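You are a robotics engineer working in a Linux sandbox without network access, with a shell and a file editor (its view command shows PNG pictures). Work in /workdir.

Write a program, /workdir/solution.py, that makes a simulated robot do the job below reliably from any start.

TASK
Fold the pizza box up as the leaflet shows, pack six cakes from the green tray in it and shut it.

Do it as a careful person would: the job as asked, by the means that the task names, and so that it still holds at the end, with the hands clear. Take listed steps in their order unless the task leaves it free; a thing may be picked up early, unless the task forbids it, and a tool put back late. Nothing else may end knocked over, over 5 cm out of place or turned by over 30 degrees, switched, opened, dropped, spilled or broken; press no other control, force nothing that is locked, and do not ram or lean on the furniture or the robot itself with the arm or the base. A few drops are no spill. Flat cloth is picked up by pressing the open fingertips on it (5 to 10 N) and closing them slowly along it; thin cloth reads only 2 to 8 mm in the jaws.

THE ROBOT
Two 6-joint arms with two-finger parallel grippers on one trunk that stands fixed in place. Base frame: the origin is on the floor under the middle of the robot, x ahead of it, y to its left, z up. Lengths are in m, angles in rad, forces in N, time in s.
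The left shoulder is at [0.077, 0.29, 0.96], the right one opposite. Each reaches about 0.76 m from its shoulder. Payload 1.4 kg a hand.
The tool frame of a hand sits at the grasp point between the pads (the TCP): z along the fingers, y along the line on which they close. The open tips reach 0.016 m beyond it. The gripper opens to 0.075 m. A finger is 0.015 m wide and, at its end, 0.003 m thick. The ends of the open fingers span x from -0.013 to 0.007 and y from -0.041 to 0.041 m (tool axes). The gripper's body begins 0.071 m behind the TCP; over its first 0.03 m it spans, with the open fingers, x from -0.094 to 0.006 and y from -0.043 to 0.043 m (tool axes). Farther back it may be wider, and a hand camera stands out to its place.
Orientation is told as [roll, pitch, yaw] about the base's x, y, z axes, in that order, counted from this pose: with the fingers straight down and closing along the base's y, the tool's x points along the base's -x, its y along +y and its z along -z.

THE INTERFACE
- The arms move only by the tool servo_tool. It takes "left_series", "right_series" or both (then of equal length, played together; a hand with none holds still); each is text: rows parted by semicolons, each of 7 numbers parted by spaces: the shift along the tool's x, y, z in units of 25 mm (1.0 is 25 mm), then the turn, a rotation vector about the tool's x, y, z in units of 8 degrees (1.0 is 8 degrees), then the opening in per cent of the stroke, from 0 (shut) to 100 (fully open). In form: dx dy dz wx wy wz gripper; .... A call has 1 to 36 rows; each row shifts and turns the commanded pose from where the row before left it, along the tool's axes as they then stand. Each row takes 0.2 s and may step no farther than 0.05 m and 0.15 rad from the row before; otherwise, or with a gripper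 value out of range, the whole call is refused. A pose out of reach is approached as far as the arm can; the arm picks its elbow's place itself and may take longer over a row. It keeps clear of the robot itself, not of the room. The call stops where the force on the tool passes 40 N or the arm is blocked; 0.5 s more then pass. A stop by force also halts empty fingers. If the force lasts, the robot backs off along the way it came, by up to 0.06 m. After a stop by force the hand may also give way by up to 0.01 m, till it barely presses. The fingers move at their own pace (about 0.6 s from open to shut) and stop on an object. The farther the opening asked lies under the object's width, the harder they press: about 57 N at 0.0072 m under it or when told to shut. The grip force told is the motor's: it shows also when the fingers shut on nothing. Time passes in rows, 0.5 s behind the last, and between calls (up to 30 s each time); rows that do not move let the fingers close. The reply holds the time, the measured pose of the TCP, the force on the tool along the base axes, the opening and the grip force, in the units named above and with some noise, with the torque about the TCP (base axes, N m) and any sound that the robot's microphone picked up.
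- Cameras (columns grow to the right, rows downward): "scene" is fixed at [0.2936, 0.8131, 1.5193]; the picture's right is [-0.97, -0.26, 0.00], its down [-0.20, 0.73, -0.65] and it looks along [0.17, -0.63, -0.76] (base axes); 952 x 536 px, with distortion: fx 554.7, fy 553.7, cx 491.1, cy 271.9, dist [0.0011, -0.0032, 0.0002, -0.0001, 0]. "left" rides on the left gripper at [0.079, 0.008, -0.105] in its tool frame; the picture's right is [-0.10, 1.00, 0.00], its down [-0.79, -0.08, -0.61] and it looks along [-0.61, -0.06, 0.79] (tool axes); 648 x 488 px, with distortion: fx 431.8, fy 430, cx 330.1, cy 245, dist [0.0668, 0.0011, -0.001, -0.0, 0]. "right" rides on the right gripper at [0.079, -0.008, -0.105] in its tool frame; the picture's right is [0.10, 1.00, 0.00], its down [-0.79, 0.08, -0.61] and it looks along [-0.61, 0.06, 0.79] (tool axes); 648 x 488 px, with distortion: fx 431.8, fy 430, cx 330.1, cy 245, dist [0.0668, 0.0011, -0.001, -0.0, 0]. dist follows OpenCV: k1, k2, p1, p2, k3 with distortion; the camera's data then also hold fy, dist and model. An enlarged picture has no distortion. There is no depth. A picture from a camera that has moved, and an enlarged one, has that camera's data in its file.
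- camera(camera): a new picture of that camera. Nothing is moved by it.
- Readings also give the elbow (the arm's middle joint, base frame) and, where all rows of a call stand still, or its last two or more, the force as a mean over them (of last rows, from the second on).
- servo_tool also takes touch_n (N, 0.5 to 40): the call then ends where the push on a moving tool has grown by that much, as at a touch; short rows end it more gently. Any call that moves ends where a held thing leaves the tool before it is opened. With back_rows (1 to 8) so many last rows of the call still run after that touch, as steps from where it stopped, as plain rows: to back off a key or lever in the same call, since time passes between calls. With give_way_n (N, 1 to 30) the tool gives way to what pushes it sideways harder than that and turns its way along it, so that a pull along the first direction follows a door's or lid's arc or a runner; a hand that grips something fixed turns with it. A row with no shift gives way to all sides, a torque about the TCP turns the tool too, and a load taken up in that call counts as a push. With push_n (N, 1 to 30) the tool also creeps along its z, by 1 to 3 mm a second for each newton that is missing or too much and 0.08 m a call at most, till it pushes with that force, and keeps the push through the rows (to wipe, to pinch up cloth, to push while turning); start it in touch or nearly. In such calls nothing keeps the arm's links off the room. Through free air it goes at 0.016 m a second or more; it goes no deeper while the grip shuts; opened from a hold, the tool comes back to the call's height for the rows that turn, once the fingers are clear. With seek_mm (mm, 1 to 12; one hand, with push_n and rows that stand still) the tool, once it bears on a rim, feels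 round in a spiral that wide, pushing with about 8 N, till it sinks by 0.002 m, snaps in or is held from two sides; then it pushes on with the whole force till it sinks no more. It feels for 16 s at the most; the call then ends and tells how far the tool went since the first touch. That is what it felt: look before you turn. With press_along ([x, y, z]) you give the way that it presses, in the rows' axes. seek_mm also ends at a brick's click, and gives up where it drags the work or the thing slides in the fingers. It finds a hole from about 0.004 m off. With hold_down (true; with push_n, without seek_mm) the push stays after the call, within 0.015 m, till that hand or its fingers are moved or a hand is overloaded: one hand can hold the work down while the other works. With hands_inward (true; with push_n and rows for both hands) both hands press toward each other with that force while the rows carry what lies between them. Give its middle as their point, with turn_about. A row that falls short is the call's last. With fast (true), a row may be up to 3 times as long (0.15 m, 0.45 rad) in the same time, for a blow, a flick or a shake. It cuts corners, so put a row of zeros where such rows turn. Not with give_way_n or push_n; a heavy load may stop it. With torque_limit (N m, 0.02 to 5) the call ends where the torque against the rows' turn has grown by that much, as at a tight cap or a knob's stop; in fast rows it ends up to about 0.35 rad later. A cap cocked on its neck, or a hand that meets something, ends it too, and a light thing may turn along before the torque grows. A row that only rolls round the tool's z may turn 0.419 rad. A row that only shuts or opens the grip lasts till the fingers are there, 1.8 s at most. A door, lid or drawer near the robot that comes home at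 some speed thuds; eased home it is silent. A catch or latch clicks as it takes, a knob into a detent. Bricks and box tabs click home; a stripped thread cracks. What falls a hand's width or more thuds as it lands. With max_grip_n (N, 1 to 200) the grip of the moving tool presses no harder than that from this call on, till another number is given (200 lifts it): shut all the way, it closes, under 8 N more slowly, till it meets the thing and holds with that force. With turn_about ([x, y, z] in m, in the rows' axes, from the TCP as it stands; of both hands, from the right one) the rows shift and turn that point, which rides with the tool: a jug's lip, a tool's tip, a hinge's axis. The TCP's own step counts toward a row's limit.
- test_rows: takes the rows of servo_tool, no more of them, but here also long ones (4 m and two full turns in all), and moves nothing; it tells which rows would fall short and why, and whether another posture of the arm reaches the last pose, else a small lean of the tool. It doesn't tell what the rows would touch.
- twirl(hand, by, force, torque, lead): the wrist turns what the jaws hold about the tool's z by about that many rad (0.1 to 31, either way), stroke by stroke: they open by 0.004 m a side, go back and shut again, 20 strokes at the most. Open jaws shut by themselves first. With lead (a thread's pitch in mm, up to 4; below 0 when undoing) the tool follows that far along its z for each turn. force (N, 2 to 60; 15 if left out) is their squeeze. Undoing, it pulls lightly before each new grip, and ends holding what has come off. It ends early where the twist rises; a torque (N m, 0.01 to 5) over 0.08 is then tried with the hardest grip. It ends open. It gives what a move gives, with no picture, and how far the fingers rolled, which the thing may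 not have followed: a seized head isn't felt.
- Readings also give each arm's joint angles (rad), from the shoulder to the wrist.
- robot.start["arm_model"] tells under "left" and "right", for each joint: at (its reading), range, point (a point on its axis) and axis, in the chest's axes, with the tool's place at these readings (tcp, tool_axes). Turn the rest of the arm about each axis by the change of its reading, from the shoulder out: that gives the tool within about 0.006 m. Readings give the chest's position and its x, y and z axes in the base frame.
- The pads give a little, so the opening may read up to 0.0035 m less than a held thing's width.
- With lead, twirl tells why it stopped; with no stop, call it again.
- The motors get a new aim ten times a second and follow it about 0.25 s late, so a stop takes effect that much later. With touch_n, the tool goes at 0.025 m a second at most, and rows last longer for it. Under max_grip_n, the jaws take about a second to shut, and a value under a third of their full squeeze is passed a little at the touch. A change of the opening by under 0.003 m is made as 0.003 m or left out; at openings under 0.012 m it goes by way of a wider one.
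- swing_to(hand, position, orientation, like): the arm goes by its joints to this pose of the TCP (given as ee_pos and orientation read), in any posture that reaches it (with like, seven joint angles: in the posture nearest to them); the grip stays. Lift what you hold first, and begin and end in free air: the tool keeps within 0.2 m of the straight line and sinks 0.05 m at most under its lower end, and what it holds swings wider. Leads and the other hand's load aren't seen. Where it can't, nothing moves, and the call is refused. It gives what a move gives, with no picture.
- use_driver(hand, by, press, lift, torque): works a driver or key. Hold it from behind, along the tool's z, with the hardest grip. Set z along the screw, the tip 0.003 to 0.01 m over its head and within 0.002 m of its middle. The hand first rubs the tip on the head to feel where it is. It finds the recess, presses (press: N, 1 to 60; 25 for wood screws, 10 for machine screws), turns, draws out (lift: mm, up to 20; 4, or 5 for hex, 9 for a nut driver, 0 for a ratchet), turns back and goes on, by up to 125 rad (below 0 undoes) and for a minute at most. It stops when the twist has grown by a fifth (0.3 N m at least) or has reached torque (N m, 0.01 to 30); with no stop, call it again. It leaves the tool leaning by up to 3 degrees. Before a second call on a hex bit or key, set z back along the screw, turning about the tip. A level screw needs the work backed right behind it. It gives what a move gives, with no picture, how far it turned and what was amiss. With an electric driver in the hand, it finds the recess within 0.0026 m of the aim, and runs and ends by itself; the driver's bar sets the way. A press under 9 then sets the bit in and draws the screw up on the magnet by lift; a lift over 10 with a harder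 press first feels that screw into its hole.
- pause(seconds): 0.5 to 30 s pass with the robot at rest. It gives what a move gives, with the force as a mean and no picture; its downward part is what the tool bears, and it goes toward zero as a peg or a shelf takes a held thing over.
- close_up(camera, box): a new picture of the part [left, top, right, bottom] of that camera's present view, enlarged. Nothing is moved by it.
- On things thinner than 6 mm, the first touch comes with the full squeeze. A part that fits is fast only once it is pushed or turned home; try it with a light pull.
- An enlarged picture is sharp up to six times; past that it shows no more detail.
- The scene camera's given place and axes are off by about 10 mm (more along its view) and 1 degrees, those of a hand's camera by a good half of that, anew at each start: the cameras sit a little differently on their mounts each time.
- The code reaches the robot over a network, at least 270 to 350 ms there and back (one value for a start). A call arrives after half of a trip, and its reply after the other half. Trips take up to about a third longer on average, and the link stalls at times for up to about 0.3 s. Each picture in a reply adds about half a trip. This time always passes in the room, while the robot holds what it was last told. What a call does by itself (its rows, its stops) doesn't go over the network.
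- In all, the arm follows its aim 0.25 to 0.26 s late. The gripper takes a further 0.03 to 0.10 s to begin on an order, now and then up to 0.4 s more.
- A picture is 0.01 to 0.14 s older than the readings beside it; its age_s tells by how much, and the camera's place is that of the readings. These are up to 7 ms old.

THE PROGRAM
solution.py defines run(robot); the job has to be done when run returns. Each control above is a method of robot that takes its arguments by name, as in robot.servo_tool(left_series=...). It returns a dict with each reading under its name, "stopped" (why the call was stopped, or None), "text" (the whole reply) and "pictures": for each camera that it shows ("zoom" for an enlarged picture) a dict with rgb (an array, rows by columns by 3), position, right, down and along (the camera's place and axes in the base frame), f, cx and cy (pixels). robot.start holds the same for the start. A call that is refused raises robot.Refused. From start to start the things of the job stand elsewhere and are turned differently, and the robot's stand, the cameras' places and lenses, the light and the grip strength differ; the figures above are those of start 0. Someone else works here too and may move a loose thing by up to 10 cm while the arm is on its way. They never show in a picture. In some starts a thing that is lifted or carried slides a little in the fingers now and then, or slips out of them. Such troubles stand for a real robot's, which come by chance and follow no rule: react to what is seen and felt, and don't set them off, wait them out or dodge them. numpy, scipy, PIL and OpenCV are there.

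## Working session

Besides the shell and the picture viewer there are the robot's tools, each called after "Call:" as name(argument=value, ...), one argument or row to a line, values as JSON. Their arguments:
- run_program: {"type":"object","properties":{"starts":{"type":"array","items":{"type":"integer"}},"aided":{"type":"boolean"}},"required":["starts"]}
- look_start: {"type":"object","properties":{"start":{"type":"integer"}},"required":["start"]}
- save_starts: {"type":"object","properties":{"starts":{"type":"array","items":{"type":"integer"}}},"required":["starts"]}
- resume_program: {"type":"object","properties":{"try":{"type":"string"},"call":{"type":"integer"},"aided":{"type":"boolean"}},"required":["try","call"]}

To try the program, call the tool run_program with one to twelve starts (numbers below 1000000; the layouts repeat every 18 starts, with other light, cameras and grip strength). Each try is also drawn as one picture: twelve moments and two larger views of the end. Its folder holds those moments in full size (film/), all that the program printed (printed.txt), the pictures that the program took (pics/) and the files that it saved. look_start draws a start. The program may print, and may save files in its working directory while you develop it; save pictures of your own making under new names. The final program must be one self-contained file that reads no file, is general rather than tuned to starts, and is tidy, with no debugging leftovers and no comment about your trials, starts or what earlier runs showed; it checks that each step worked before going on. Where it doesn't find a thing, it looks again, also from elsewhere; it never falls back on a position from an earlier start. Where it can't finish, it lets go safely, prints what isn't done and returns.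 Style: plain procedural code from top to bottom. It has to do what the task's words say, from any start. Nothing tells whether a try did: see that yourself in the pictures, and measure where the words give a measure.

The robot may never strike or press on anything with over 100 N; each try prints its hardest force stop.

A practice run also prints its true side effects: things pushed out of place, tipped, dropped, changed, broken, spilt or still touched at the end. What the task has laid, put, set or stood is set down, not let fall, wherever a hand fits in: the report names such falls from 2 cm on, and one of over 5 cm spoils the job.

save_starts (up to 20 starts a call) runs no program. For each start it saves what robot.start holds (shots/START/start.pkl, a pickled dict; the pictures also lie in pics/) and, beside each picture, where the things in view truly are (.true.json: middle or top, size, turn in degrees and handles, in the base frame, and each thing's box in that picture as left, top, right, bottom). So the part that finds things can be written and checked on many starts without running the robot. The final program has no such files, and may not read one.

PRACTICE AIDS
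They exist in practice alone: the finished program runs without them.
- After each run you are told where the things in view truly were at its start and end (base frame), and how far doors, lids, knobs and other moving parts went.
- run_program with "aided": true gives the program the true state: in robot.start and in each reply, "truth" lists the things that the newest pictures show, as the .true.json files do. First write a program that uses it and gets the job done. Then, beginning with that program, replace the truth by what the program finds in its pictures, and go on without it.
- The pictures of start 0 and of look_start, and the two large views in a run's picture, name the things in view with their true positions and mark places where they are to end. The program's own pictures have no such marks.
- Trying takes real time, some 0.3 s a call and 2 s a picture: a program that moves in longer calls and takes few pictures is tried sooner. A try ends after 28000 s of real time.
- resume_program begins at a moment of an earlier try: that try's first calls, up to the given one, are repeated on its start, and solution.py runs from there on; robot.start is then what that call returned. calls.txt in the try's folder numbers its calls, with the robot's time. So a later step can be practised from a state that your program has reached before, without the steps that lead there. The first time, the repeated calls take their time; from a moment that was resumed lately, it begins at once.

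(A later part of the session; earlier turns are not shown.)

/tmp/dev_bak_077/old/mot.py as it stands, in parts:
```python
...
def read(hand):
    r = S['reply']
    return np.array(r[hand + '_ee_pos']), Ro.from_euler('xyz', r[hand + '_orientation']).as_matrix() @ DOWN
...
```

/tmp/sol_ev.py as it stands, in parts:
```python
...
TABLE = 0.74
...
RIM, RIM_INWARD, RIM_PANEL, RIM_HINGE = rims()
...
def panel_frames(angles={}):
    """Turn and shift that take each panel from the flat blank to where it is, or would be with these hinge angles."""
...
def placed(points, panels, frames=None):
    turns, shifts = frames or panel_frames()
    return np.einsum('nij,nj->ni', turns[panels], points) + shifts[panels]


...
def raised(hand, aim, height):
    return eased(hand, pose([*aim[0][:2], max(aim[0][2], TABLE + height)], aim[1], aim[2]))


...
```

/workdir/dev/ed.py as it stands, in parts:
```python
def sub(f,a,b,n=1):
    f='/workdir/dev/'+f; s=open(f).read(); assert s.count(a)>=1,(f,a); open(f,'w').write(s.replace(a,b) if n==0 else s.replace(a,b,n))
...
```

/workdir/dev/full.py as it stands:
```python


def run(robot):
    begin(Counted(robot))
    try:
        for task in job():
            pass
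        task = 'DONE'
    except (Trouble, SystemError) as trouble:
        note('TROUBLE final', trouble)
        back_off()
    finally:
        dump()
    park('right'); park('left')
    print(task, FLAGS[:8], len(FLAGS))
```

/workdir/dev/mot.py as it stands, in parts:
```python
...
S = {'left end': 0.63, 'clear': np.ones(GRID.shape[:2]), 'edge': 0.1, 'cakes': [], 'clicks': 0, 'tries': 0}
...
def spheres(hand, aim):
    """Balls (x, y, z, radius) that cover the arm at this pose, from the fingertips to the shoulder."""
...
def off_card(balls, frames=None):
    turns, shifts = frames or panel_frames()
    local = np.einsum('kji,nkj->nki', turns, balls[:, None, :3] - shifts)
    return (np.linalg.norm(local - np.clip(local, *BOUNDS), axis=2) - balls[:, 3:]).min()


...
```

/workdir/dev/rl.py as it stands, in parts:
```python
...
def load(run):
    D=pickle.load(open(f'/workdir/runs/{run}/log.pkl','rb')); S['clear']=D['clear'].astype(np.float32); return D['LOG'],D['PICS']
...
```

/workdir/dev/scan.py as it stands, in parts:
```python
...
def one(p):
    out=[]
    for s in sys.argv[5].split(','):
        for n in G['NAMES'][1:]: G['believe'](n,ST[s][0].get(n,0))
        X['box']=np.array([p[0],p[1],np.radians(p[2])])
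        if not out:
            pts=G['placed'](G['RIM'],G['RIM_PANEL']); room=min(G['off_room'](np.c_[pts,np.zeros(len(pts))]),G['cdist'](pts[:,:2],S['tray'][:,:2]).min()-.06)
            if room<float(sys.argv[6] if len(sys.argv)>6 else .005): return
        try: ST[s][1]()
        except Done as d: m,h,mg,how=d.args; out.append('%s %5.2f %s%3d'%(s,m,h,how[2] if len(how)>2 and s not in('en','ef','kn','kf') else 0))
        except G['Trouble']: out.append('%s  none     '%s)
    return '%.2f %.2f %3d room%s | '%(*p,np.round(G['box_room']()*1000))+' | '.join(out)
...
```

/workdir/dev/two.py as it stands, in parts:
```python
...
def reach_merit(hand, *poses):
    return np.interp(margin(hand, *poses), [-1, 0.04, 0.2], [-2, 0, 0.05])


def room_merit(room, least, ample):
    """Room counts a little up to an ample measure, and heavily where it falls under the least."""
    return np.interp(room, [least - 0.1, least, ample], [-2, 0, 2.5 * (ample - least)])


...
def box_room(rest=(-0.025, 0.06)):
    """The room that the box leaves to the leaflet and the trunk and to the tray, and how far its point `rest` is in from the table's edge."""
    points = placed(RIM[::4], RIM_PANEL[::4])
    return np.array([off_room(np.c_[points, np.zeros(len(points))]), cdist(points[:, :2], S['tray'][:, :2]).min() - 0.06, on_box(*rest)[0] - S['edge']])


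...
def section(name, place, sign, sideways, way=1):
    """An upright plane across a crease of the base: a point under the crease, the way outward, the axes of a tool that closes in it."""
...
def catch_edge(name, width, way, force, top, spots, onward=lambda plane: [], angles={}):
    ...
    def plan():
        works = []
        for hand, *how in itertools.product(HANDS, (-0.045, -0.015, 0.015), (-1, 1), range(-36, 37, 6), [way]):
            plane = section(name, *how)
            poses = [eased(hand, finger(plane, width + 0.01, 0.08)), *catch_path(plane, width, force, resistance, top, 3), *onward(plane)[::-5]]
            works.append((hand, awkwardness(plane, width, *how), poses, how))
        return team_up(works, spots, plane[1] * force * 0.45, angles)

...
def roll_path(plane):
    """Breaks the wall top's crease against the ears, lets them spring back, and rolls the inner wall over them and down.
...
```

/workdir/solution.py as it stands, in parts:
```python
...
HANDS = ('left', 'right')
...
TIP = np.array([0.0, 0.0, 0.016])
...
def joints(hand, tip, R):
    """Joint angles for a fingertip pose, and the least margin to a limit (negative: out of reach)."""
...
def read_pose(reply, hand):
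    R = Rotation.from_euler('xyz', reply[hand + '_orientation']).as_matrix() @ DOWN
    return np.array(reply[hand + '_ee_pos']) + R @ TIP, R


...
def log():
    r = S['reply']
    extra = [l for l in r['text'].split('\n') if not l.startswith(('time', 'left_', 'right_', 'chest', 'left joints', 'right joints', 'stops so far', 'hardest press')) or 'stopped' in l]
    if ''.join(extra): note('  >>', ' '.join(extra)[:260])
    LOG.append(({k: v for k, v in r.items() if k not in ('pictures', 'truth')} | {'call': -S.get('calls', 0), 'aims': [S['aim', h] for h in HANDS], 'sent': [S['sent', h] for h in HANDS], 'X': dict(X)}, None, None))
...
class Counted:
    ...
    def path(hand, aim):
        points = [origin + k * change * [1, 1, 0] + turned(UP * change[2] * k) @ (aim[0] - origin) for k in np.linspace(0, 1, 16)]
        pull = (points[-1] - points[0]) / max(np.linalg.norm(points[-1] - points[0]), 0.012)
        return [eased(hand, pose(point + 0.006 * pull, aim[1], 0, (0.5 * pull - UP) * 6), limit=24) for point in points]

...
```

```bash
cd /workdir && cat dev/rl.py; cat > /tmp/blk.py <<'EOF'
import glob,sys,os
exec(open('/workdir/solution.py').read()); exec(open('/workdir/dev/rl.py').read())
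np.set_printoptions(suppress=True,linewidth=250)
ok=[];bad=[]
for d in sorted(glob.glob('/workdir/runs/0[67]*_start*')):
    run=os.path.basename(d)
    if not os.path.exists(d+'/log.pkl'): continue
    try: L,P=load(run)
    except Exception as e: continue
    prev=None
    for r,a,b in L:
        if 'sent' not in r: continue
        for i,h in enumerate(HANDS):
            m=read_pose(r,h); s=r['sent'][i]
            dq=joints(h,*s)[0]-joints(h,*m)[0]
            tcp=lambda p:p[0]-p[1]@TIP
            row=[np.linalg.norm(tcp(s)-tcp(m)),Rotation.from_matrix(s[1].T@m[1]).magnitude(),*dq]
            st=r['stopped'] or ''
            if 'blocked' in st and h+' hand' in st: bad.append((run,r['time'],h,np.round(row,3),np.round(joints(h,*m)[0],2),st[11:18],np.round(r['aims'][i][3][:3])))
            elif not st and 'out of reach' not in r['text']: ok.append((row,run,r['time'],h,np.round(joints(h,*m)[0],2),np.round(r[h+'_wrist_force'])))
for b in bad: print(*b)
A=np.array([o[0] for o in ok])
print(len(A))
for k in range(8):
    j=np.argsort(-abs(A[:,k]))[:4]
    print(k)
    for i in j: print('   ',np.round(A[i],3),*ok[i][1:])
EOF
python3 /tmp/blk.py | cut -c1-200
```

```text
"""exec after solution.py: load(run) -> LOG, PICS; at(run, text) restores the state of that stage"""
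import pickle,numpy as np
def load(run):
    D=pickle.load(open(f'/workdir/runs/{run}/log.pkl','rb')); S['clear']=D['clear'].astype(np.float32); return D['LOG'],D['PICS']
def restore(entry):
    St,Xs=copy.deepcopy(entry[-2:]); S.update(St); X.update(Xs)
077_start1 861.6 right [ 0.111  0.298  0.002  0.082  0.051  0.142 -0.052  0.031] [ 0.82  1.26  0.98  0.21  0.62 -1.86] row 12  [ 0.  0. -8.]
077_start14 260.8 right [ 0.126  0.331  0.019  0.098  0.06   0.173  0.003 -0.022] [0.73 1.15 1.1  0.15 0.11 1.02] row 3 ( [-3.  0. -9.]
077_start14 302.0 right [ 0.128  0.345  0.02   0.098  0.056  0.191 -0.002 -0.025] [0.73 1.16 1.1  0.14 0.11 1.03] row 8 ( [-3.  0. -9.]
077_start14 343.7 right [ 0.127  0.346  0.018  0.096  0.056  0.195 -0.009 -0.028] [0.73 1.16 1.1  0.14 0.12 1.03] row 8 ( [-3.  0. -9.]
077_start14 385.3 right [ 0.127  0.342  0.015  0.095  0.063  0.184  0.003 -0.025] [0.73 1.16 1.09 0.15 0.11 1.03] row 8 ( [-3.  0. -9.]
077_start8 444.8 right [ 0.095  0.279 -0.02   0.036  0.059  0.168 -0.034 -0.044] [ 0.99  1.24  1.    0.18 -0.22  1.78] row 18  [ 0. -3. -6.]
077_start8 495.8 right [ 0.12   0.339 -0.002  0.095  0.056  0.185 -0.086 -0.029] [0.68 1.17 1.06 0.19 0.39 0.31] row 36  [  0.   0. -11.]
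077_start8 875.5 right [ 0.113  0.28   0.006  0.101  0.049  0.126 -0.051 -0.022] [0.94 1.22 0.97 0.27 0.09 1.03] row 12  [ 0.  0. -9.]
077_start8 1551.3 right [0.102 0.3   0.005 0.062 0.054 0.167 0.097 0.029] [ 1.05  1.03  1.41 -0.06 -0.07 -0.97] row 17  [  0.   3. -10.]
077_start8 1644.2 right [0.097 0.249 0.01  0.083 0.04  0.112 0.076 0.026] [ 1.05  1.1   1.23  0.09 -0.04 -0.97] row 9 ( [  0.   3. -10.]
078_start14 276.7 right [ 0.126  0.335  0.021  0.105  0.045  0.185 -0.001 -0.021] [0.77 1.18 1.05 0.17 0.11 1.02] row 6 ( [-3.  0. -9.]
078_start14 278.6 right [ 0.1    0.274  0.01   0.088  0.019  0.167 -0.017 -0.034] [0.77 1.18 1.05 0.18 0.11 1.03] row 3 ( [-2.  0. -7.]
078_start14 314.1 right [0.126 0.328 0.012 0.102 0.056 0.161 0.066 0.029] [ 0.92  1.17  1.07  0.17 -0.   -0.97] row 8 ( [-3.  0. -9.]
078_start14 316.0 right [0.101 0.274 0.003 0.086 0.027 0.149 0.065 0.039] [ 0.91  1.17  1.06  0.17  0.   -0.97] row 3 ( [-2.  0. -7.]
078_start14 354.1 right [ 0.129  0.351  0.018  0.096  0.054  0.201  0.003 -0.029] [0.77 1.18 1.06 0.14 0.11 1.03] row 8 ( [-3.  0. -9.]
078_start14 356.1 right [ 0.102  0.289  0.007  0.082  0.022  0.186 -0.013 -0.033] [0.77 1.18 1.06 0.15 0.1  1.02] row 3 ( [-2.  0. -7.]
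078_start14 393.6 right [ 0.126  0.346  0.018  0.107  0.035  0.205  0.004 -0.028] [0.77 1.16 1.1  0.13 0.1  1.03] row 8 ( [-3.  0. -9.]
078_start14 395.5 right [ 0.1    0.274  0.006  0.088  0.023  0.164 -0.015 -0.034] [0.77 1.16 1.08 0.16 0.11 1.03] row 3 ( [-2.  0. -7.]
078_start17 960.1 right [ 0.127  0.329 -0.004  0.122  0.039  0.156 -0.089 -0.024] [0.81 1.03 1.18 0.28 0.13 1.7 ] row 6 ( [ 0.  0. -6.]
078_start17 1036.5 right [ 0.127  0.354  0.001  0.104  0.059  0.171 -0.122 -0.025] [0.92 0.92 1.42 0.13 0.17 1.7 ] row 6 ( [ 0.  0. -6.]
078_start3 1155.7 right [ 0.302  0.196 -0.072 -1.27   1.644 -0.204  0.028  0.022] [-0.46  1.28  0.27  1.44 -0.01  0.03] row 33  [0. 0. 0.]
18024
0
    [ 0.126  0.331 -0.009  0.149  0.07  -0.08   0.298 -0.006] 076_start1 982.2 left [ 0.02  1.09  0.97  1.17 -0.6  -1.43] [-2.  1. 25.]
    [ 0.125  0.33  -0.01   0.149  0.066 -0.077  0.298 -0.004] 076_start1 983.8 left [ 0.02  1.09  0.98  1.17 -0.6  -1.44] [-1.  2. 24.]
    [ 0.116  0.287 -0.004  0.108  0.048  0.129 -0.046 -0.018] 078_start17 1181.2 right [ 0.94  0.94  1.52 -0.14  0.11  1.7 ] [-4. -6. 14.]
    [ 0.115  0.294  0.017  0.098  0.049  0.148  0.003 -0.017] 078_start14 272.8 right [0.77 1.18 1.05 0.2  0.11 1.02] [ 1. -1. 14.]
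1
    [ 0.112  0.341 -0.013  0.123  0.066  0.118  0.159  0.019] 076_start14 316.6 left [ 0.27  0.78  1.82  0.34 -0.34 -1.58] [ 2.  2. 23.]
    [ 0.112  0.341 -0.012  0.123  0.066  0.117  0.158  0.019] 076_start14 313.8 left [ 0.27  0.78  1.82  0.34 -0.34 -1.58] [ 1.  1. 22.]
    [ 0.111  0.338 -0.011  0.123  0.066  0.115  0.156  0.02 ] 076_start14 308.4 left [ 0.27  0.77  1.82  0.35 -0.34 -1.58] [ 1.  1. 22.]
    [ 0.111  0.337 -0.012  0.123  0.067  0.114  0.156  0.02 ] 076_start14 306.2 left [ 0.27  0.77  1.82  0.35 -0.34 -1.59] [ 1. -0. 22.]
2
    [ 0.036  0.249  0.23  -0.143 -0.065  0.036 -0.239  0.161] 077_start8 1233.7 left [-0.3  -0.31  2.29  1.05  0.27 -0.16] [ 1. -0.  0.]
    [ 0.023  0.251  0.15  -0.167  0.043 -0.085 -0.183  0.114] 078_start8 954.6 left [-0.24 -0.12  2.07  1.11  0.21 -0.11] [ 1. -1.  0.]
    [ 0.061  0.09   0.116 -0.037 -0.209  0.22  -0.085  0.043] 078_start9 1255.8 left [-0.36 -0.23  2.33  0.79  0.08 -0.04] [2. 0. 0.]
    [ 0.062  0.083  0.102 -0.036 -0.221  0.23  -0.068  0.031] 078_start17 1132.7 left [-0.2  -0.31  2.39  0.82  0.11 -0.03] [1. 0. 0.]
3
    [ 0.032  0.175 -0.021 -0.443  0.842 -0.624  0.032 -0.103] 078_start3 1120.9 right [ 1.2   1.39  0.45  1.2  -0.67 -1.76] [-1.  0.  1.]
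    [ 0.054  0.134  0.046 -0.324  0.429 -0.234 -0.058  0.06 ] 077_start3 1014.4 right [ 0.91  1.19  0.24  1.47  0.08 -0.03] [-2. -2.  0.]
    [ 0.045  0.136  0.027 -0.28   0.359 -0.202 -0.049  0.076] 078_start3 1000.7 right [ 0.91  1.08  0.4   1.44  0.07 -0.04] [2. 2. 1.]
    [ 0.056  0.147  0.026 -0.269  0.287 -0.156 -0.044  0.075] 078_start9 974.8 right [ 0.91  1.1   0.45  1.43  0.08 -0.09] [ 1.  1. -1.]
4
    [ 0.032  0.175 -0.021 -0.443  0.842 -0.624  0.032 -0.103] 078_start3 1120.9 right [ 1.2   1.39  0.45  1.2  -0.67 -1.76] [-1.  0.  1.]
    [ 0.02   0.074  0.001 -0.209  0.474 -0.324  0.036 -0.079] 078_start3 1122.6 right [ 1.2   1.39  0.46  1.2  -0.67 -1.77] [1. 3. 2.]
    [ 0.054  0.134  0.046 -0.324  0.429 -0.234 -0.058  0.06 ] 077_start3 1014.4 right [ 0.91  1.19  0.24  1.47  0.08 -0.03] [-2. -2.  0.]
    [ 0.016  0.025 -0.001 -0.191  0.403 -0.188 -0.004  0.003] 078_start3 1178.1 right [-0.41  1.15  0.24  1.48 -0.01  0.04] [-0.  0. -1.]
5
    [ 0.032  0.175 -0.021 -0.443  0.842 -0.624  0.032 -0.103] 078_start3 1120.9 right [ 1.2   1.39  0.45  1.2  -0.67 -1.76] [-1.  0.  1.]
    [ 0.02   0.074  0.001 -0.209  0.474 -0.324  0.036 -0.079] 078_start3 1122.6 right [ 1.2   1.39  0.46  1.2  -0.67 -1.77] [1. 3. 2.]
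    [ 0.07   0.08   0.027  0.011 -0.295  0.31  -0.026 -0.047] 077_start1 1220.0 left [-0.19 -0.04  2.2   0.65 -0.01  0.05] [ 2.  1. -1.]
    [ 0.1    0.293 -0.056  0.102  0.006 -0.25  -0.219 -0.066] 076_start1 301.2 right [ 0.8   1.2   0.85  0.94  0.72 -1.02] [-11.  -3.  19.]
6
    [ 0.126  0.331 -0.009  0.149  0.07  -0.08   0.298 -0.006] 076_start1 982.2 left [ 0.02  1.09  0.97  1.17 -0.6  -1.43] [-2.  1. 25.]
    [ 0.125  0.33  -0.01   0.149  0.066 -0.077  0.298 -0.004] 076_start1 983.8 left [ 0.02  1.09  0.98  1.17 -0.6  -1.44] [-1.  2. 24.]
    [ 0.11   0.306 -0.069  0.105  0.01  -0.212 -0.255 -0.076] 076_start8 373.2 right [ 0.95  1.25  0.75  0.91  0.7  -0.8 ] [-13.  -5.  20.]
    [ 0.104  0.274 -0.006  0.135  0.059 -0.097  0.254 -0.008] 076_start14 1015.9 left [-0.02  0.91  1.34  1.02 -0.54 -1.49] [ 1.  0. 25.]
7
    [ 0.047  0.298  0.014 -0.021  0.069  0.05   0.158  0.243] 078_start17 566.4 left [-0.39  1.28  0.55  1.41 -0.02  0.27] [  3. -10.   0.]
    [0.049 0.309 0.013 0.01  0.017 0.068 0.181 0.242] 078_start8 575.4 left [-0.25  1.19  0.71  1.31 -0.05  0.23] [ 5. -8. -0.]
    [ 0.047  0.305  0.012 -0.007  0.041  0.081  0.158  0.242] 078_start3 569.3 left [-0.4   1.27  0.58  1.37 -0.03  0.31] [  7. -10.   2.]
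    [ 0.047  0.281  0.015  0.002 -0.008  0.081  0.168  0.229] 078_start1 563.4 left [-0.36  1.24  0.6   1.29 -0.1   0.28] [-4. -6. -1.]
```

```bash
cd /workdir && cat >> /tmp/blk.py <<'EOF'
print('-----')
seen=set()
for o in sorted(ok,key=lambda o:-o[0][0]):
    key=(o[1],o[3],int(o[2]//60))
    if key in seen or o[0][0]<0.075: continue
    seen.add(key); print(np.round(o[0],3),*o[1:],round(o[4][1:4].sum(),2))
EOF
python3 /tmp/blk.py | sed -n '/-----/,$p' | cut -c1-200 | head -60
```

```text
-----
[ 0.126  0.331 -0.009  0.149  0.07  -0.08   0.298 -0.006] 076_start1 982.2 left [ 0.02  1.09  0.97  1.17 -0.6  -1.43] [-2.  1. 25.] 3.23
[ 0.116  0.287 -0.004  0.108  0.048  0.129 -0.046 -0.018] 078_start17 1181.2 right [ 0.94  0.94  1.52 -0.14  0.11  1.7 ] [-4. -6. 14.] 2.32
[ 0.115  0.294  0.017  0.098  0.049  0.148  0.003 -0.017] 078_start14 272.8 right [0.77 1.18 1.05 0.2  0.11 1.02] [ 1. -1. 14.] 2.43
[ 0.114  0.295  0.014  0.091  0.061  0.143  0.004 -0.016] 077_start14 258.9 right [0.73 1.16 1.1  0.18 0.11 1.02] [-0. -5. 13.] 2.44
[ 0.113  0.299 -0.01   0.129  0.089  0.08   0.036  0.004] 077_start1 265.1 left [-0.01  1.1   1.06  0.74 -0.32  0.42] [ 3.  1. 21.] 2.9
[ 0.112  0.331 -0.011  0.129  0.063  0.098  0.164  0.017] 077_start15 316.1 left [ 0.2   0.9   1.58  0.53 -0.35 -1.53] [-0.  1. 22.] 3.01
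[ 0.112  0.302 -0.01   0.137  0.073  0.091  0.037  0.006] 077_start1 214.3 left [-0.01  1.08  1.08  0.72 -0.32  0.42] [ 2.  1. 20.] 2.88
[ 0.112  0.341 -0.012  0.123  0.066  0.117  0.158  0.019] 076_start14 313.8 left [ 0.27  0.78  1.82  0.34 -0.34 -1.58] [ 1.  1. 22.] 2.94
[ 0.112  0.301  0.008  0.073  0.12   0.091 -0.119 -0.027] 077_start9 767.6 right [0.78 1.24 0.85 0.58 0.38 0.23] [-1. -4. 22.] 2.67
[ 0.111  0.318 -0.013  0.104  0.064  0.129 -0.155 -0.042] 077_start17 485.2 right [0.56 1.1  1.19 0.4  0.64 0.15] [ 1.  4. 14.] 2.69
[ 0.11   0.306 -0.069  0.105  0.01  -0.212 -0.255 -0.076] 076_start8 373.2 right [ 0.95  1.25  0.75  0.91  0.7  -0.8 ] [-13.  -5.  20.] 2.91
[0.109 0.304 0.009 0.102 0.061 0.136 0.02  0.014] 077_start8 1468.9 right [ 1.01  0.91  1.49  0.27  0.27 -1.04] [-1. -2. 16.] 2.67
[ 0.109  0.292 -0.009  0.102  0.067  0.099 -0.15  -0.038] 077_start1 536.4 right [0.53 1.29 0.82 0.6  0.63 0.13] [ 1.  3. 12.] 2.71
[ 0.108  0.306 -0.008  0.101  0.06   0.143  0.012  0.021] 077_start0 751.5 right [ 1.11  0.98  1.32  0.5  -0.01 -1.63] [-2. -1. 16.] 2.8
[ 0.108  0.288 -0.004  0.101  0.068  0.093 -0.153 -0.039] 077_start1 552.6 right [0.52 1.29 0.82 0.6  0.63 0.13] [ 0.  1. 14.] 2.71
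[0.107 0.304 0.003 0.103 0.058 0.138 0.018 0.012] 078_start8 1127.9 right [ 0.98  0.88  1.54  0.24  0.27 -1.04] [-0. -2. 16.] 2.66
[ 0.107  0.318 -0.007  0.114  0.061  0.139  0.046  0.017] 078_start9 633.0 right [ 1.01  0.73  1.84  0.3   0.02 -1.67] [-1.  1. 20.] 2.87
[ 0.107  0.281  0.001  0.112  0.054  0.083 -0.142 -0.013] 078_start9 1032.7 right [0.76 0.93 1.47 0.22 0.47 1.55] [-2. -4. 15.] 2.62
[ 0.107  0.282 -0.004  0.142  0.06   0.08   0.043  0.012] 076_start1 254.8 left [-0.01  1.09  1.08  0.74 -0.33  0.42] [ 2.  2. 22.] 2.91
[ 0.106  0.256 -0.001  0.118  0.052  0.071 -0.104 -0.017] 077_start1 604.3 right [ 0.6   1.31  0.69  0.71  0.59 -0.52] [ 1.  1. 17.] 2.71
[ 0.106  0.321 -0.012  0.113  0.053  0.151  0.078  0.026] 078_start17 582.5 right [ 1.08  0.73  1.86  0.06 -0.29 -0.2 ] [-2.  2. 18.] 2.65
[0.105 0.268 0.    0.122 0.065 0.081 0.021 0.006] 076_start8 1051.3 right [ 1.04  1.05  0.96  0.67  0.01 -0.3 ] [-1. -0. 18.] 2.68
[ 0.105  0.289  0.003  0.124  0.08   0.084 -0.015 -0.009] 076_start0 1075.3 right [ 1.02  0.99  1.04  0.78 -0.02  0.37] [ 1.  0. 19.] 2.81
[ 0.105  0.283 -0.005  0.096  0.049  0.134 -0.074 -0.025] 077_start15 542.6 right [0.73 1.29 0.72 0.54 0.34 0.29] [ 2.  2. 10.] 2.55
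[ 0.105  0.257  0.002  0.101  0.057  0.098 -0.061 -0.019] 077_start8 487.2 right [0.67 1.17 1.06 0.28 0.36 0.3 ] [-2. -1. 14.] 2.51
[ 0.105  0.252  0.004  0.098  0.064  0.086 -0.067 -0.014] 077_start8 665.7 right [0.72 1.22 0.94 0.34 0.37 0.29] [-2. -3. 15.] 2.5
[ 0.104  0.25   0.004  0.098  0.064  0.085 -0.064 -0.014] 077_start8 649.3 right [0.72 1.22 0.94 0.34 0.37 0.29] [-2. -2. 13.] 2.5
[ 0.104  0.262  0.     0.116  0.059  0.08  -0.079 -0.019] 077_start8 1373.3 right [0.79 1.14 1.04 0.54 0.34 0.27] [-1. -2. 18.] 2.72
[ 0.104  0.274 -0.006  0.135  0.061 -0.1    0.254 -0.01 ] 076_start14 1010.9 left [-0.02  0.91  1.34  1.03 -0.54 -1.49] [ 1.  1. 25.] 3.28
[ 0.104  0.262  0.     0.116  0.058  0.081 -0.081 -0.019] 077_start8 1393.4 right [0.79 1.14 1.04 0.53 0.34 0.27] [ 0.  1. 16.] 2.71
[ 0.104  0.248  0.003  0.117  0.064  0.024 -0.162 -0.036] 076_start9 715.3 right [0.66 1.21 0.98 0.62 0.65 0.11] [-1. -2. 18.] 2.81
[ 0.104  0.286 -0.01   0.116  0.064  0.067  0.147  0.011] 078_start8 591.8 right [ 1.1   0.96  1.43  0.55 -0.28 -1.52] [-1. -0. 18.] 2.94
[ 0.104  0.273 -0.01   0.128  0.076  0.058  0.076  0.008] 078_start1 222.4 left [ 0.05  1.12  1.02  1.   -0.03 -1.65] [ 3.  1. 22.] 3.14
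[ 0.104  0.274 -0.007  0.134  0.059 -0.097  0.254 -0.009] 076_start14 1021.1 left [-0.02  0.91  1.34  1.02 -0.54 -1.49] [ 1.  0. 24.] 3.27
[ 0.104  0.283 -0.007  0.114  0.087  0.036  0.156  0.005] 076_start0 369.1 left [ 0.07  1.02  1.28  0.85 -0.3  -1.6 ] [ 0.  0. 21.] 3.15
[ 0.104  0.251  0.004  0.131  0.03   0.088 -0.043 -0.006] 078_start8 1048.8 right [ 0.77  1.29  0.69  0.72  0.31 -0.38] [-2. -1. 17.] 2.7
[ 0.104  0.306 -0.009  0.116  0.058  0.124  0.091  0.029] 078_start3 585.6 right [ 1.07  0.73  1.87  0.09 -0.31 -0.19] [-1.  1. 19.] 2.69
[ 0.104  0.254  0.     0.107  0.045  0.098 -0.07  -0.021] 076_start8 680.5 right [0.67 1.17 1.07 0.28 0.38 0.29] [-2. -3. 15.] 2.52
[ 0.104  0.251 -0.001  0.109  0.045  0.095 -0.063 -0.02 ] 076_start8 650.3 right [0.67 1.16 1.07 0.29 0.37 0.29] [-1. -1. 14.] 2.52
[ 0.103  0.256  0.001  0.089  0.054  0.114 -0.049 -0.019] 077_start15 600.7 right [0.75 1.25 0.87 0.25 0.36 0.3 ] [ 2.  2. 12.] 2.37
[ 0.103  0.244  0.003  0.098  0.047  0.097 -0.031 -0.015] 077_start8 867.7 right [0.95 1.22 0.97 0.3  0.07 1.03] [-1. -2. 13.] 2.49
[ 0.103  0.253 -0.001  0.101  0.058  0.09  -0.045 -0.014] 077_start3 810.1 right [0.85 1.25 0.82 0.61 0.06 1.01] [-0. -1. 14.] 2.68
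[ 0.103  0.241  0.003  0.129  0.038  0.072 -0.039 -0.006] 078_start8 1014.5 right [ 0.77  1.29  0.68  0.74  0.31 -0.38] [-1. -1. 18.] 2.71
[ 0.103  0.255  0.002  0.119  0.053  0.075 -0.084 -0.021] 077_start9 507.5 right [0.58 1.12 1.07 0.52 0.35 0.22] [-1. -1. 17.] 2.71
[ 0.103  0.234  0.004  0.112  0.068  0.032 -0.128 -0.034] 076_start1 529.0 right [0.51 1.3  0.77 0.69 0.61 0.13] [ 1.  1. 17.] 2.76
[ 0.103  0.277 -0.002  0.09   0.049  0.135  0.044  0.024] 077_start0 850.6 right [ 1.14  0.91  1.63 -0.13 -0.1  -0.95] [-2. -4. 15.] 2.41
[ 0.103  0.276 -0.002  0.093  0.05   0.126 -0.003 -0.022] 077_start1 780.3 right [ 0.98  0.93  1.51  0.21 -0.26  1.75] [-1. -3. 16.] 2.65
[ 0.103  0.286 -0.001  0.115  0.066  0.1    0.003  0.017] 077_start9 710.2 right [ 0.94  0.78  1.7   0.43  0.28 -1.79] [-1. -3. 22.] 2.91
[ 0.102  0.251 -0.001  0.121  0.053  0.071 -0.074 -0.019] 077_start9 476.1 right [0.58 1.12 1.07 0.52 0.34 0.22] [ 0. -0. 18.] 2.71
[ 0.102  0.243  0.005  0.11   0.065  0.037 -0.142 -0.034] 076_start1 558.6 right [0.51 1.31 0.78 0.68 0.63 0.13] [ 1. -0. 16.] 2.77
[ 0.102  0.276 -0.002  0.091  0.047  0.136  0.038  0.023] 077_start0 825.0 right [ 1.13  0.9   1.63 -0.13 -0.1  -0.95] [-2. -3. 13.] 2.4
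[ 0.102  0.251 -0.002  0.117  0.054  0.078 -0.062 -0.019] 078_start1 704.3 right [0.73 1.12 1.08 0.49 0.32 0.23] [-3. -3. 17.] 2.69
[ 0.102  0.245  0.002  0.112  0.065  0.046 -0.126 -0.03 ] 076_start0 801.7 right [0.7  1.19 1.01 0.54 0.57 0.18] [ 1. -1. 17.] 2.74
[ 0.102  0.257  0.001  0.116  0.056  0.075 -0.084 -0.019] 078_start9 770.6 right [0.75 1.11 1.1  0.51 0.35 0.22] [-2. -2. 17.] 2.72
[ 0.102  0.238  0.003  0.118  0.05   0.044 -0.137 -0.038] 076_start1 608.6 right [0.51 1.31 0.76 0.69 0.62 0.13] [ 1. -0. 16.] 2.76
[ 0.102  0.295  0.003  0.102  0.052  0.136 -0.     0.017] 078_start0 1173.8 right [ 0.95  0.72  1.85  0.05  0.23 -1.03] [-0. -1. 16.] 2.62
[0.102 0.265 0.002 0.121 0.048 0.088 0.06  0.014] 077_start8 812.3 right [ 1.12  1.02  1.25  0.65 -0.   -1.64] [-0. -0. 18.] 2.92
[ 0.102  0.258 -0.007  0.097  0.048  0.112  0.022  0.016] 077_start15 852.8 right [ 1.17  1.13  1.02  0.4  -0.01 -0.95] [-1. -2. 13.] 2.55
[ 0.102  0.252  0.004  0.12   0.056  0.026 -0.174 -0.039] 076_start9 594.9 right [0.51 1.13 1.15 0.54 0.66 0.1 ] [-2. -1. 19.] 2.82Traceback (most recent call last):
  File "/tmp/blk.py", line 33, in <module>
    seen.add(key); print(np.round(o[0],3),*o[1:],round(o[4][1:4].sum(),2))
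                   ~~~~~^^^^^^^^^^^^^^^^^^^^^^^^^^^^^^^^^^^^^^^^^^^^^^^^^^
BrokenPipeError: [Errno 32] Broken pipe
```

```bash
cd /workdir && cat dev/ed.py dev/mk.sh; sed -n 1,97p dev/card.py
```

```text
def sub(f,a,b,n=1):
    f='/workdir/dev/'+f; s=open(f).read(); assert s.count(a)>=1,(f,a); open(f,'w').write(s.replace(a,b) if n==0 else s.replace(a,b,n))
def block(f,start,end,new):
    f='/workdir/dev/'+f; s=open(f).read(); a=s.index(start); b=s.index(end,a+1) if end else len(s); open(f,'w').write(s[:a]+new+s[b:])
#!/bin/bash
cd /workdir; cat dev/kin.py dev/card.py dev/see.py dev/see2.py dev/mot.py dev/act.py dev/dbg.py dev/two.py dev/main.py dev/$1 > solution.py; python3 -m py_compile solution.py


TABLE = 0.74
HALF_CARD = 0.0015


def blank():
    """Panels of the flat blank as name: (parent, outline in m). An outline starts with its hinge and runs anticlockwise.
    The box frame has u across the blank, v from the front wall to the lid and z up."""
    panels = {
        'base': (None, [(-101.5, -81.5), (101.5, -81.5), (101.5, 81.5), (-101.5, 81.5)]),
        'front wall': ('base', [(101.5, -81.5), (-101.5, -81.5), (-101.5, -132.5), (101.5, -132.5)]),
        'wall top': ('front wall', [(97.3, -132.5), (-97.3, -132.5), (-97.1, -139.5), (97.1, -139.5)]),
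        'inner wall': ('wall top', [(97.1, -139.5), (-97.1, -139.5), (-95.1, -188), (-73, -188), (-71.4, -191), (-39.8, -191), (-38, -188),
                                    (38, -188), (39.8, -191), (71.4, -191), (73, -188), (95.1, -188)]),
        'back wall': ('base', [(-101.5, 81.5), (101.5, 81.5), (101.5, 132.5), (-101.5, 132.5)]),
        'lid': ('back wall', [(-97.5, 132.5), (97.5, 132.5), (97.5, 285.8), (-97.5, 285.8)]),
        'lid flap': ('lid', [(-92, 285.8), (92, 285.8), (80.7, 328.8), (-80.7, 328.8)])}
    for name, parent, outline in [
            ('side', 'base', [(101.5, 78.3), (101.5, -78.3), (152.4, -78.3), (152.4, 78.3)]),
            ('front ear', 'side', [(150.6, -78.3), (104.8, -78.3), (104.8, -136.5), (140, -136.5), (150.6, -117)]),
            ('back ear', 'side', [(104.8, 78.3), (150.6, 78.3), (150.6, 117), (140, 136.5), (104.8, 136.5)]),
            ('wing', 'lid', [(97.5, 279), (97.5, 137.8), (104.7, 139), (113, 144), (124, 156), (140.6, 186), (140.6, 262)])]:
        mirrored = [(-u, v) for u, v in outline[1::-1] + outline[:1:-1]]
        for where, points in (('far ', outline), ('near ', mirrored)):
            panels[where + name] = (where + parent if parent == 'side' else parent, points)
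    return {name: (parent, np.array([(u / 1000, v / 1000, HALF_CARD) for u, v in points])) for name, (parent, points) in panels.items()}


PANELS = blank()


def inside(outline, points):
    hull = outline if len(outline) < 12 else outline[[0, 1, 2, -1]]
    edges = np.roll(hull, -1, 0) - hull
    d = points[:, None] - hull
    return (edges[:, 0] * d[..., 1] - edges[:, 1] * d[..., 0] > 0).all(1)


def rims():
    """Points along the panels' outlines, the direction into the card at each, its panel and, on a crease, the panel that hinges there."""
    slots = [np.array([(u, -0.0735, HALF_CARD), (u + 0.0365, -0.0735, HALF_CARD), (u + 0.0365, -0.0785, HALF_CARD), (u, -0.0785, HALF_CARD)])
             for u in (-0.074, 0.0375)]
    points = []
    for k, outline in [*enumerate(OUTLINES), *((0, slot) for slot in slots)]:
        for a, b in zip(outline, np.roll(outline, -1, 0)):
            n, inward = int(np.linalg.norm(b - a) / 0.005), np.cross(UP, unit(b - a))
            for p in (a + (b - a) * (i + 0.5) / n for i in range(n)):
                hinges = [max(k, j) for j, other in enumerate(OUTLINES) if j != k and inside(other, (p - 0.001 * inward)[None])[0]]
                points.append((p, inward, k, max(hinges, default=0)))
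    return [np.array(column) for column in zip(*points)]


NAMES, OUTLINES = list(PANELS), [outline for _, outline in PANELS.values()]
BOUNDS = [np.array([end(outline, 0) for outline in OUTLINES]) for end in (np.min, np.max)]
RIM, RIM_INWARD, RIM_PANEL, RIM_HINGE = rims()

# What is estimated from pictures: the box's place (x, y, turn), its hinge angles (degrees), each arm's errors
# (joint offsets, shift of its base, its camera's seat) and the wobble of one view.
X = {'box': np.zeros(3), 'left': np.zeros(15), 'right': np.zeros(15), 'wobble': np.zeros(6), **{name: np.zeros(1) for name in NAMES[1:]}}


def angle_of(name):
    return X[name][0]


def believe(name, angle):
    X[name] = np.array([angle], float)


def box_frame():
    return np.array([*X['box'][:2], TABLE]), turned(UP * X['box'][2])


def on_box(u, v, z=0.0):
    origin, B = box_frame()
    return origin + B @ [u, v, z]


def panel_frames(angles={}):
    """Turn and shift that take each panel from the flat blank to where it is, or would be with these hinge angles."""
    frames = {'base': box_frame()[::-1]}
    for name in NAMES[1:]:
        parent, outline = PANELS[name]
        A, a = frames[parent]
        R = rot(outline[1] - outline[0], angles.get(name, angle_of(name)))
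        frames[name] = A @ R, a + A @ (outline[0] - R @ outline[0])
    return [np.array(column) for column in zip(*frames.values())]


def lineage(name):
    return [name] + lineage(PANELS[name][0]) if name else []


def placed(points, panels, frames=None):
    turns, shifts = frames or panel_frames()
    return np.einsum('nij,nj->ni', turns[panels], points) + shifts[panels]
```

```bash
cd /workdir && for s in 0 8 1 15; do echo "--- $s"; grep -A22 "=== rolling over the front wall try 0" runs/078_start$s/dbg.txt | cut -c1-200 | grep -v "^locate\|look" | head -20; done
```

```text
--- 0
=== rolling over the front wall try 0 t=753 call 256 real 881 cpu 79
plan 0.37 right [-0.03, 1.0, 48.0] room26/93 m0.16 | hold [-50  40] lean30 m0.93 apart67 card15 F-18
roll 29 [39 91] F[5 0] t=777 NS=88 NBE=-7 FW=70 NFE=88 FFE=86
roll 29 [ 0 99] F[6 1] t=779 IW=4 WT=4 NFE=90 FW=90 FFE=90
roll 29 [-16  95] F[8 3] t=781 IW=13 WT=15 FFE=91
roll 29 [-32  83] F[6 4] t=782 WT=38 FFE=94
roll 29 [-38  57] F[-1  4] t=784 WT=76 FFE=97
roll 29 [11 87] F[-4 -1] t=786 IW=3 WT=45 NFE=88 FW=67 FFE=87
roll 29 [-23  77] F[4 2] t=787 IW=5 WT=60 FW=82 FFE=89
roll 37 [-30  55] F[5 5] t=789 WT=81 NFE=90 IW=8 FW=90
roll 55 [-37  37] F[-7  4] t=791 WT=98 IW=20 NS=90
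roll 55 [-35  23] F[-4  4] t=792 IW=38
roll 44 [-32  15] F[2 4] t=794 IW=47
roll 28 [-24  12] F[-1  4] t=796 IW=58
roll 26 [-23  12] F[-1  5] t=797 IW=60
open t=800  | [-35 -72  16] d[-5 -1 -7] r[0 2 0] F[-3 -2  2] g26
plan 0.23 right [-0.03, 48.0] room36/172 m0.41 | hold [ 55 -79] lean22 m0.35 apart45 card20 F-21
pressed t=815 box 426,237,0/0 IW=62 WT=97 FS=90 | [ 54 -75  47] d[-1  3 -9] r[2 1 0] F[ 1 -1 23] g0 | [-34 -70  17] d[-4  1 -6] r[0 2 0] F[-1 -2  0] g25
shut 16 clicks 0 t=832  | [ 53 -75  46] d[ -2   3 -10] r[2 1 0] F[ 1  0 23] g0 | [-35 -71  15] d[-5  8 -8] r[2 1 1] F[1 4 6] g24
slipped clicks 0 t=834 box 425,235,1/0 IW=67 FW=89 WT=94
--- 8
=== rolling over the front wall try 0 t=807 call 264 real 975 cpu 77
plan 0.26 right [-0.03, 1.0, 48.0] room39/83 m0.00 | hold [-50  40] lean30 m0.93 apart64 card15 F-18
roll 30 [36 94] F[4 0] t=832 box 420,282,6/0 NFE=87 FW=72 FFE=87
roll 30 [ -2 100] F[6 0] t=834 IW=4 WT=5 NFE=90 FW=90 FFE=90
roll 30 [-17  95] F[8 2] t=835 IW=13 WT=16
roll 30 [-33  83] F[7 4] t=837 WT=41 NFE=92 FFE=93
roll 30 [-25  61] F[4 6] t=839 NFE=95 WT=69 IW=11 FFE=96
roll 30 [12 84] F[-3 -1] t=840 IW=3 WT=39 NFE=87 FW=70 FFE=87
roll 30 [-22  77] F[5 1] t=842 IW=4 WT=49 NFE=90 FW=89 FFE=90
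roll 37 [-25  60] F[0 5] t=844 WT=72 NFE=93 IW=10 FW=91 FFE=93 FS=88
roll 55 [-35  36] F[-2  5] t=846 NFE=90 WT=98 IW=22 NS=90 FFE=90 FS=90
roll 55 [-31  13] F[-6  2] t=848 IW=51
roll 43 [-29   5] F[2 3] t=850 IW=57
  >> stopped in row 4 (right hand): the held thing left the tool; the commanded pose is now the measured one
roll 27 [-24   6] F[3 0] t=854 box 421,283,6/0 IW=64 FW=89 WT=96
roll 27 [-24   6] F[-2  2] t=855 
  >> stopped in row 6 (right hand): the held thing left the tool; the commanded pose is now the measured one
open t=861 box 420,282,5/0 IW=71 WT=91 | [-45 -70  13] d[  5   1 -10] r[1 0 0] F[ 5  6 -4] g25
plan 0.23 right [-0.05, 48.0] room31/66 m0.24 | hold [ 80 -79] lean20 m0.41 apart54 card20 F-20
pressed t=876 box 416,280,4/0  | [ 78 -76  46] d[ -2   3 -10] r[3 0 0] F[-2  0 22] g0 | [-49 -71  14] d[ 1  0 -8] r[1 0 0] F[ 3  4 -4] g25
--- 1
=== rolling over the front wall try 0 t=788 call 266 real 972 cpu 80
plan 0.38 right [-0.03, 1.0, 48.0] room41/172 m0.19 | hold [ 0 40] lean30 m0.71 apart72 card15 F-18
roll 30 [37 94] F[ 3 -1] t=813 box 442,221,-3/0 NFE=87 FW=71 NS=86 FS=86
roll 30 [ -2 100] F[6 1] t=815 IW=4 WT=4 NFE=90 FW=90
roll 30 [-17  97] F[7 1] t=816 IW=13 WT=15
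roll 30 [-34  85] F[6 4] t=818 WT=39 NFE=92
roll 30 [-39  58] F[4 5] t=820 NFE=96 WT=77 NS=88 FS=88
roll 30 [13 88] F[-3 -1] t=821 IW=2 WT=43 NFE=87 FW=66
roll 30 [-22  77] F[3 1] t=823 IW=5 WT=58 NFE=89 FW=84
roll 37 [-29  58] F[6 5] t=825 WT=80 NFE=91 IW=8 FW=90
roll 56 [-38  39] F[-3  4] t=826 WT=98 IW=21 NS=90 FS=90 FFE=90
roll 55 [-35  30] F[-5  4] t=828 IW=36
roll 43 [-34  21] F[1 5] t=830 IW=44
roll 27 [-26  17] F[0 5] t=831 IW=57
roll 26 [-25  16] F[-2  4] t=833 IW=59
  >> stopped in row 4 (right hand): the held thing left the tool; the commanded pose is now the measured one
open t=838 NFE=90 IW=67 FW=88 WT=89 | [-41 -68  26] d[9 3 4] r[ 2 -1 -1] F[ 3  3 -1] g25
plan 0.22 right [-0.05, 48.0] room38/215 m0.47 | hold [ 55 -79] lean20 m0.41 apart49 card22 F-19
pressed t=852 box 440,220,-3/0 IW=59 WT=97 | [ 52 -72  45] d[ -3   6 -11] r[3 0 0] F[-2  0 21] g0 | [-44 -69  26] d[6 2 4] r[ 1 -1 -1] F[2 4 0] g25
shut 16 clicks 0 t=868 IW=64 | [ 53 -73  45] d[ -2   6 -11] r[3 0 0] F[-1  0 21] g0 | [-45 -72  24] d[5 7 1] r[ 2 -1  0] F[2 4 6] g21
--- 15
=== rolling over the front wall try 0 t=710 call 235 real 848 cpu 74
SHIFT 0.25 [414. 299.   9.] [414. 299.  14.]
plan 0.68 left [0.0] room123/98 m0.42 | hold [-40 -40] lean40 m0.32 apart167 card4 F-9
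dragged to [414. 299.  14.] t=762 box 413,298,10/0 NS=85 | [-64 248   3] d[5 4 0] r[ 1 -1  0] F[4 1 5] g0 | [-42 -44   2] d[-6  2 -1] r[0 1 1] F[-4  0  8] g0
dragged to [414. 299.  14.] t=764  | [-68 245   3] d[0 2 0] r[ 1 -1  0] F[4 1 4] g0 | [-41 -45   1] d[-6  1 -2] r[0 1 1] F[-5 -1  8] g0
  seen [413. 298.  10.] err [-3.6 -1.6 -0. ] FS 88/82 NS 91/85 NBE -14/-6
plan 0.28 right [-0.03, 1.0, 48.0] room18/78 m0.02 | hold [-50  40] lean30 m0.81 apart72 card15 F-18
roll 30 [39 93] F[3 1] t=803 box 414,298,10/0 NBE=-6 FW=69 NFE=86 FFE=85
roll 30 [ -1 100] F[5 0] t=805 IW=4 WT=4 NFE=90 FW=90 FFE=90
roll 30 [-18  96] F[6 3] t=807 IW=11 WT=14 NS=83 NFE=99 FW=91 FFE=96
roll 30 [-33  86] F[6 3] t=808 IW=13 WT=32 NFE=104 FFE=99
roll 30 [-36  86] F[ 4 11] t=810 IW=12 WT=48 NFE=102
roll 30 [14 82] F[-3  0] t=812 IW=1 WT=22 NFE=84 FW=51 FFE=80
roll 30 [-16  56] F[4 0] t=814 
roll 37 [-25  33] F[3 2] t=815 FW=27
roll 55 [-3 -6] F[-6  2] t=817 FW=12 NS=77
roll 55 [-7  2] F[-4  4] t=819 FW=7
roll 43 [-6  0] F[6 6] t=820 FW=4
roll 27 [-6  0] F[0 6] t=823 FW=-0 WT=20
roll 27 [-6  1] F[2 4] t=824 
```

```bash
cd /workdir && cp -r dev /tmp/dev_bak_078 && cat > /tmp/e1.py <<'EOF'
exec(open('/workdir/dev/ed.py').read())
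sub('two.py',"""        works = []
        for hand, *how in itertools.product(HANDS, (-0.03, 0, 0.03), (-1, 1), range(-48, 49, 6)):
            path = roll_path(section('front wall', *how))
            works.append((hand, -0.001 * abs(how[2]) - 0.1 * abs(how[0]), [raised(hand, path[0], 0.12)] + path[::8] + path[-1:], how))
""","""        works, rolled = [], panel_frames({'front wall': 90, 'wall top': 90, 'inner wall': 45})
        for how in itertools.product((-0.03, -0.015, 0, 0.03), (-1, 1), range(-48, 49, 6)):
            path = roll_path(section('front wall', *how))
            merit = room_merit(off_card(spheres('right', path[-1])[4:], rolled), 0.009, 0.016) + reach_merit('right', *path[::4]) - 0.001 * abs(how[2]) - 0.1 * abs(how[0])
            works.append(('right', merit, [raised('right', path[0], 0.12)] + path[::8] + path[-1:], how))
""")
sub('two.py',"""cdist(points[:, :2], S['tray'][:, :2]).min() - 0.06,""","""cdist(low, S['tray'][:, :2]).min() - 0.06,""")
sub('two.py',"""    points = placed(RIM[::4], RIM_PANEL[::4])
""","""    points = placed(RIM[::4], RIM_PANEL[::4])
    low = points[points[:, 2] < TABLE + 0.04, :2]
""")
sub('scan.py',"""pts=G['placed'](G['RIM'],G['RIM_PANEL']); room=min(G['off_room'](np.c_[pts,np.zeros(len(pts))]),G['cdist'](pts[:,:2],S['tray'][:,:2]).min()-.06)""","room=G['box_room']()[:2].min()")
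sub('scan.py',"""out.append('%s %5.2f %s%3d'%(s,m,h,how[2] if len(how)>2 and s not in('en','ef','kn','kf') else 0))""","""out.append('%s %5.2f %s m%.2f %s'%(s,m,h,mg,how[:3] if len(how)>2 and s not in('en','ef','kn','kf') else ''))""")
EOF
python3 /tmp/e1.py && sh dev/mk.sh full.py && time OMP_NUM_THREADS=1 python3 dev/scan.py 9 .38,.41,.44 .10,.14,.18,.22 0,12,24 ro
```

```text
0.38 0.10   0 room[ 75. 145. 125.] | ro  0.49 r m0.26 [-0.03, 1, 0]
0.38 0.10  12 room[ 26. 143. 113.] | ro  0.49 r m0.26 [-0.015, 1, 6]
0.38 0.14   0 room[ 75. 185. 125.] | ro  0.48 r m0.27 [-0.03, 1, 12]
0.38 0.14  12 room[ 26. 182. 113.] | ro  0.49 r m0.27 [0, 1, 18]
0.38 0.18   0 room[ 75. 225. 125.] | ro  0.47 r m0.30 [-0.015, 1, 30]
0.38 0.18  12 room[ 26. 221. 113.] | ro  0.47 r m0.33 [-0.03, 1, 24]
0.38 0.22   0 room[ 75. 265. 125.] | ro  0.44 r m0.31 [0, 1, 48]
0.38 0.22  12 room[ 27. 260. 113.] | ro  0.47 r m0.29 [-0.015, 1, 36]
0.41 0.10   0 room[105. 145. 155.] | ro  0.49 r m0.30 [-0.015, 1, 12]
0.41 0.10  12 room[ 56. 137. 143.] | ro  0.49 r m0.28 [-0.015, 1, 12]
0.41 0.10  24 room[ 14. 121. 133.] | ro  0.49 r m0.24 [-0.015, 1, 12]
0.41 0.14   0 room[105. 185. 155.] | ro  0.47 r m0.39 [-0.03, 1, 24]
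0.41 0.14  12 room[ 56. 176. 143.] | ro  0.48 r m0.30 [0, 1, 24]
0.41 0.14  24 room[ 14. 160. 133.] | ro  0.48 r m0.31 [-0.03, 1, 18]
0.41 0.18   0 room[105. 225. 155.] | ro  0.46 r m0.32 [-0.015, 1, 36]
0.41 0.18  12 room[ 56. 215. 143.] | ro  0.47 r m0.30 [-0.015, 1, 30]
0.41 0.18  24 room[ 14. 200. 133.] | ro  0.47 r m0.25 [0, 1, 30]
0.41 0.22   0 room[ 81. 265. 155.] | ro  0.44 r m0.31 [-0.03, 1, 48]
0.41 0.22  12 room[ 56. 254. 143.] | ro  0.46 r m0.26 [-0.03, 1, 36]
0.41 0.22  24 room[ 14. 240. 133.] | ro  0.47 r m0.28 [-0.015, 1, 36]
0.44 0.10   0 room[135. 145. 185.] | ro  0.48 r m0.29 [-0.015, 1, 18]
0.44 0.10  12 room[ 86. 131. 173.] | ro  0.48 r m0.30 [-0.015, 1, 18]
0.44 0.10  24 room[ 44. 118. 163.] | ro  0.48 r m0.39 [-0.03, 1, 18]
0.44 0.14   0 room[135. 185. 185.] | ro  0.47 r m0.26 [-0.03, 1, 24]
0.44 0.14  12 room[ 86. 170. 173.] | ro  0.47 r m0.33 [-0.03, 1, 24]
0.44 0.14  24 room[ 44. 158. 163.] | ro  0.47 r m0.26 [-0.015, 1, 24]
0.44 0.18   0 room[121. 225. 185.] | ro  0.45 r m0.27 [-0.03, 1, 36]
0.44 0.18  12 room[ 86. 210. 173.] | ro  0.47 r m0.25 [-0.03, 1, 30]
0.44 0.18  24 room[ 44. 198. 163.] | ro  0.47 r m0.32 [-0.03, 1, 30]
0.44 0.22   0 room[ 81. 265. 185.] | ro  0.42 r m0.23 [-0.03, 1, 48]
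0.44 0.22  12 room[ 73. 250. 173.] | ro  0.45 r m0.31 [-0.03, 1, 42]
0.44 0.22  24 room[ 44. 238. 163.] | ro  0.46 r m0.25 [-0.03, 1, 36]
real	1m9.251s
user	2m10.708s
sys	0m0.436s
```

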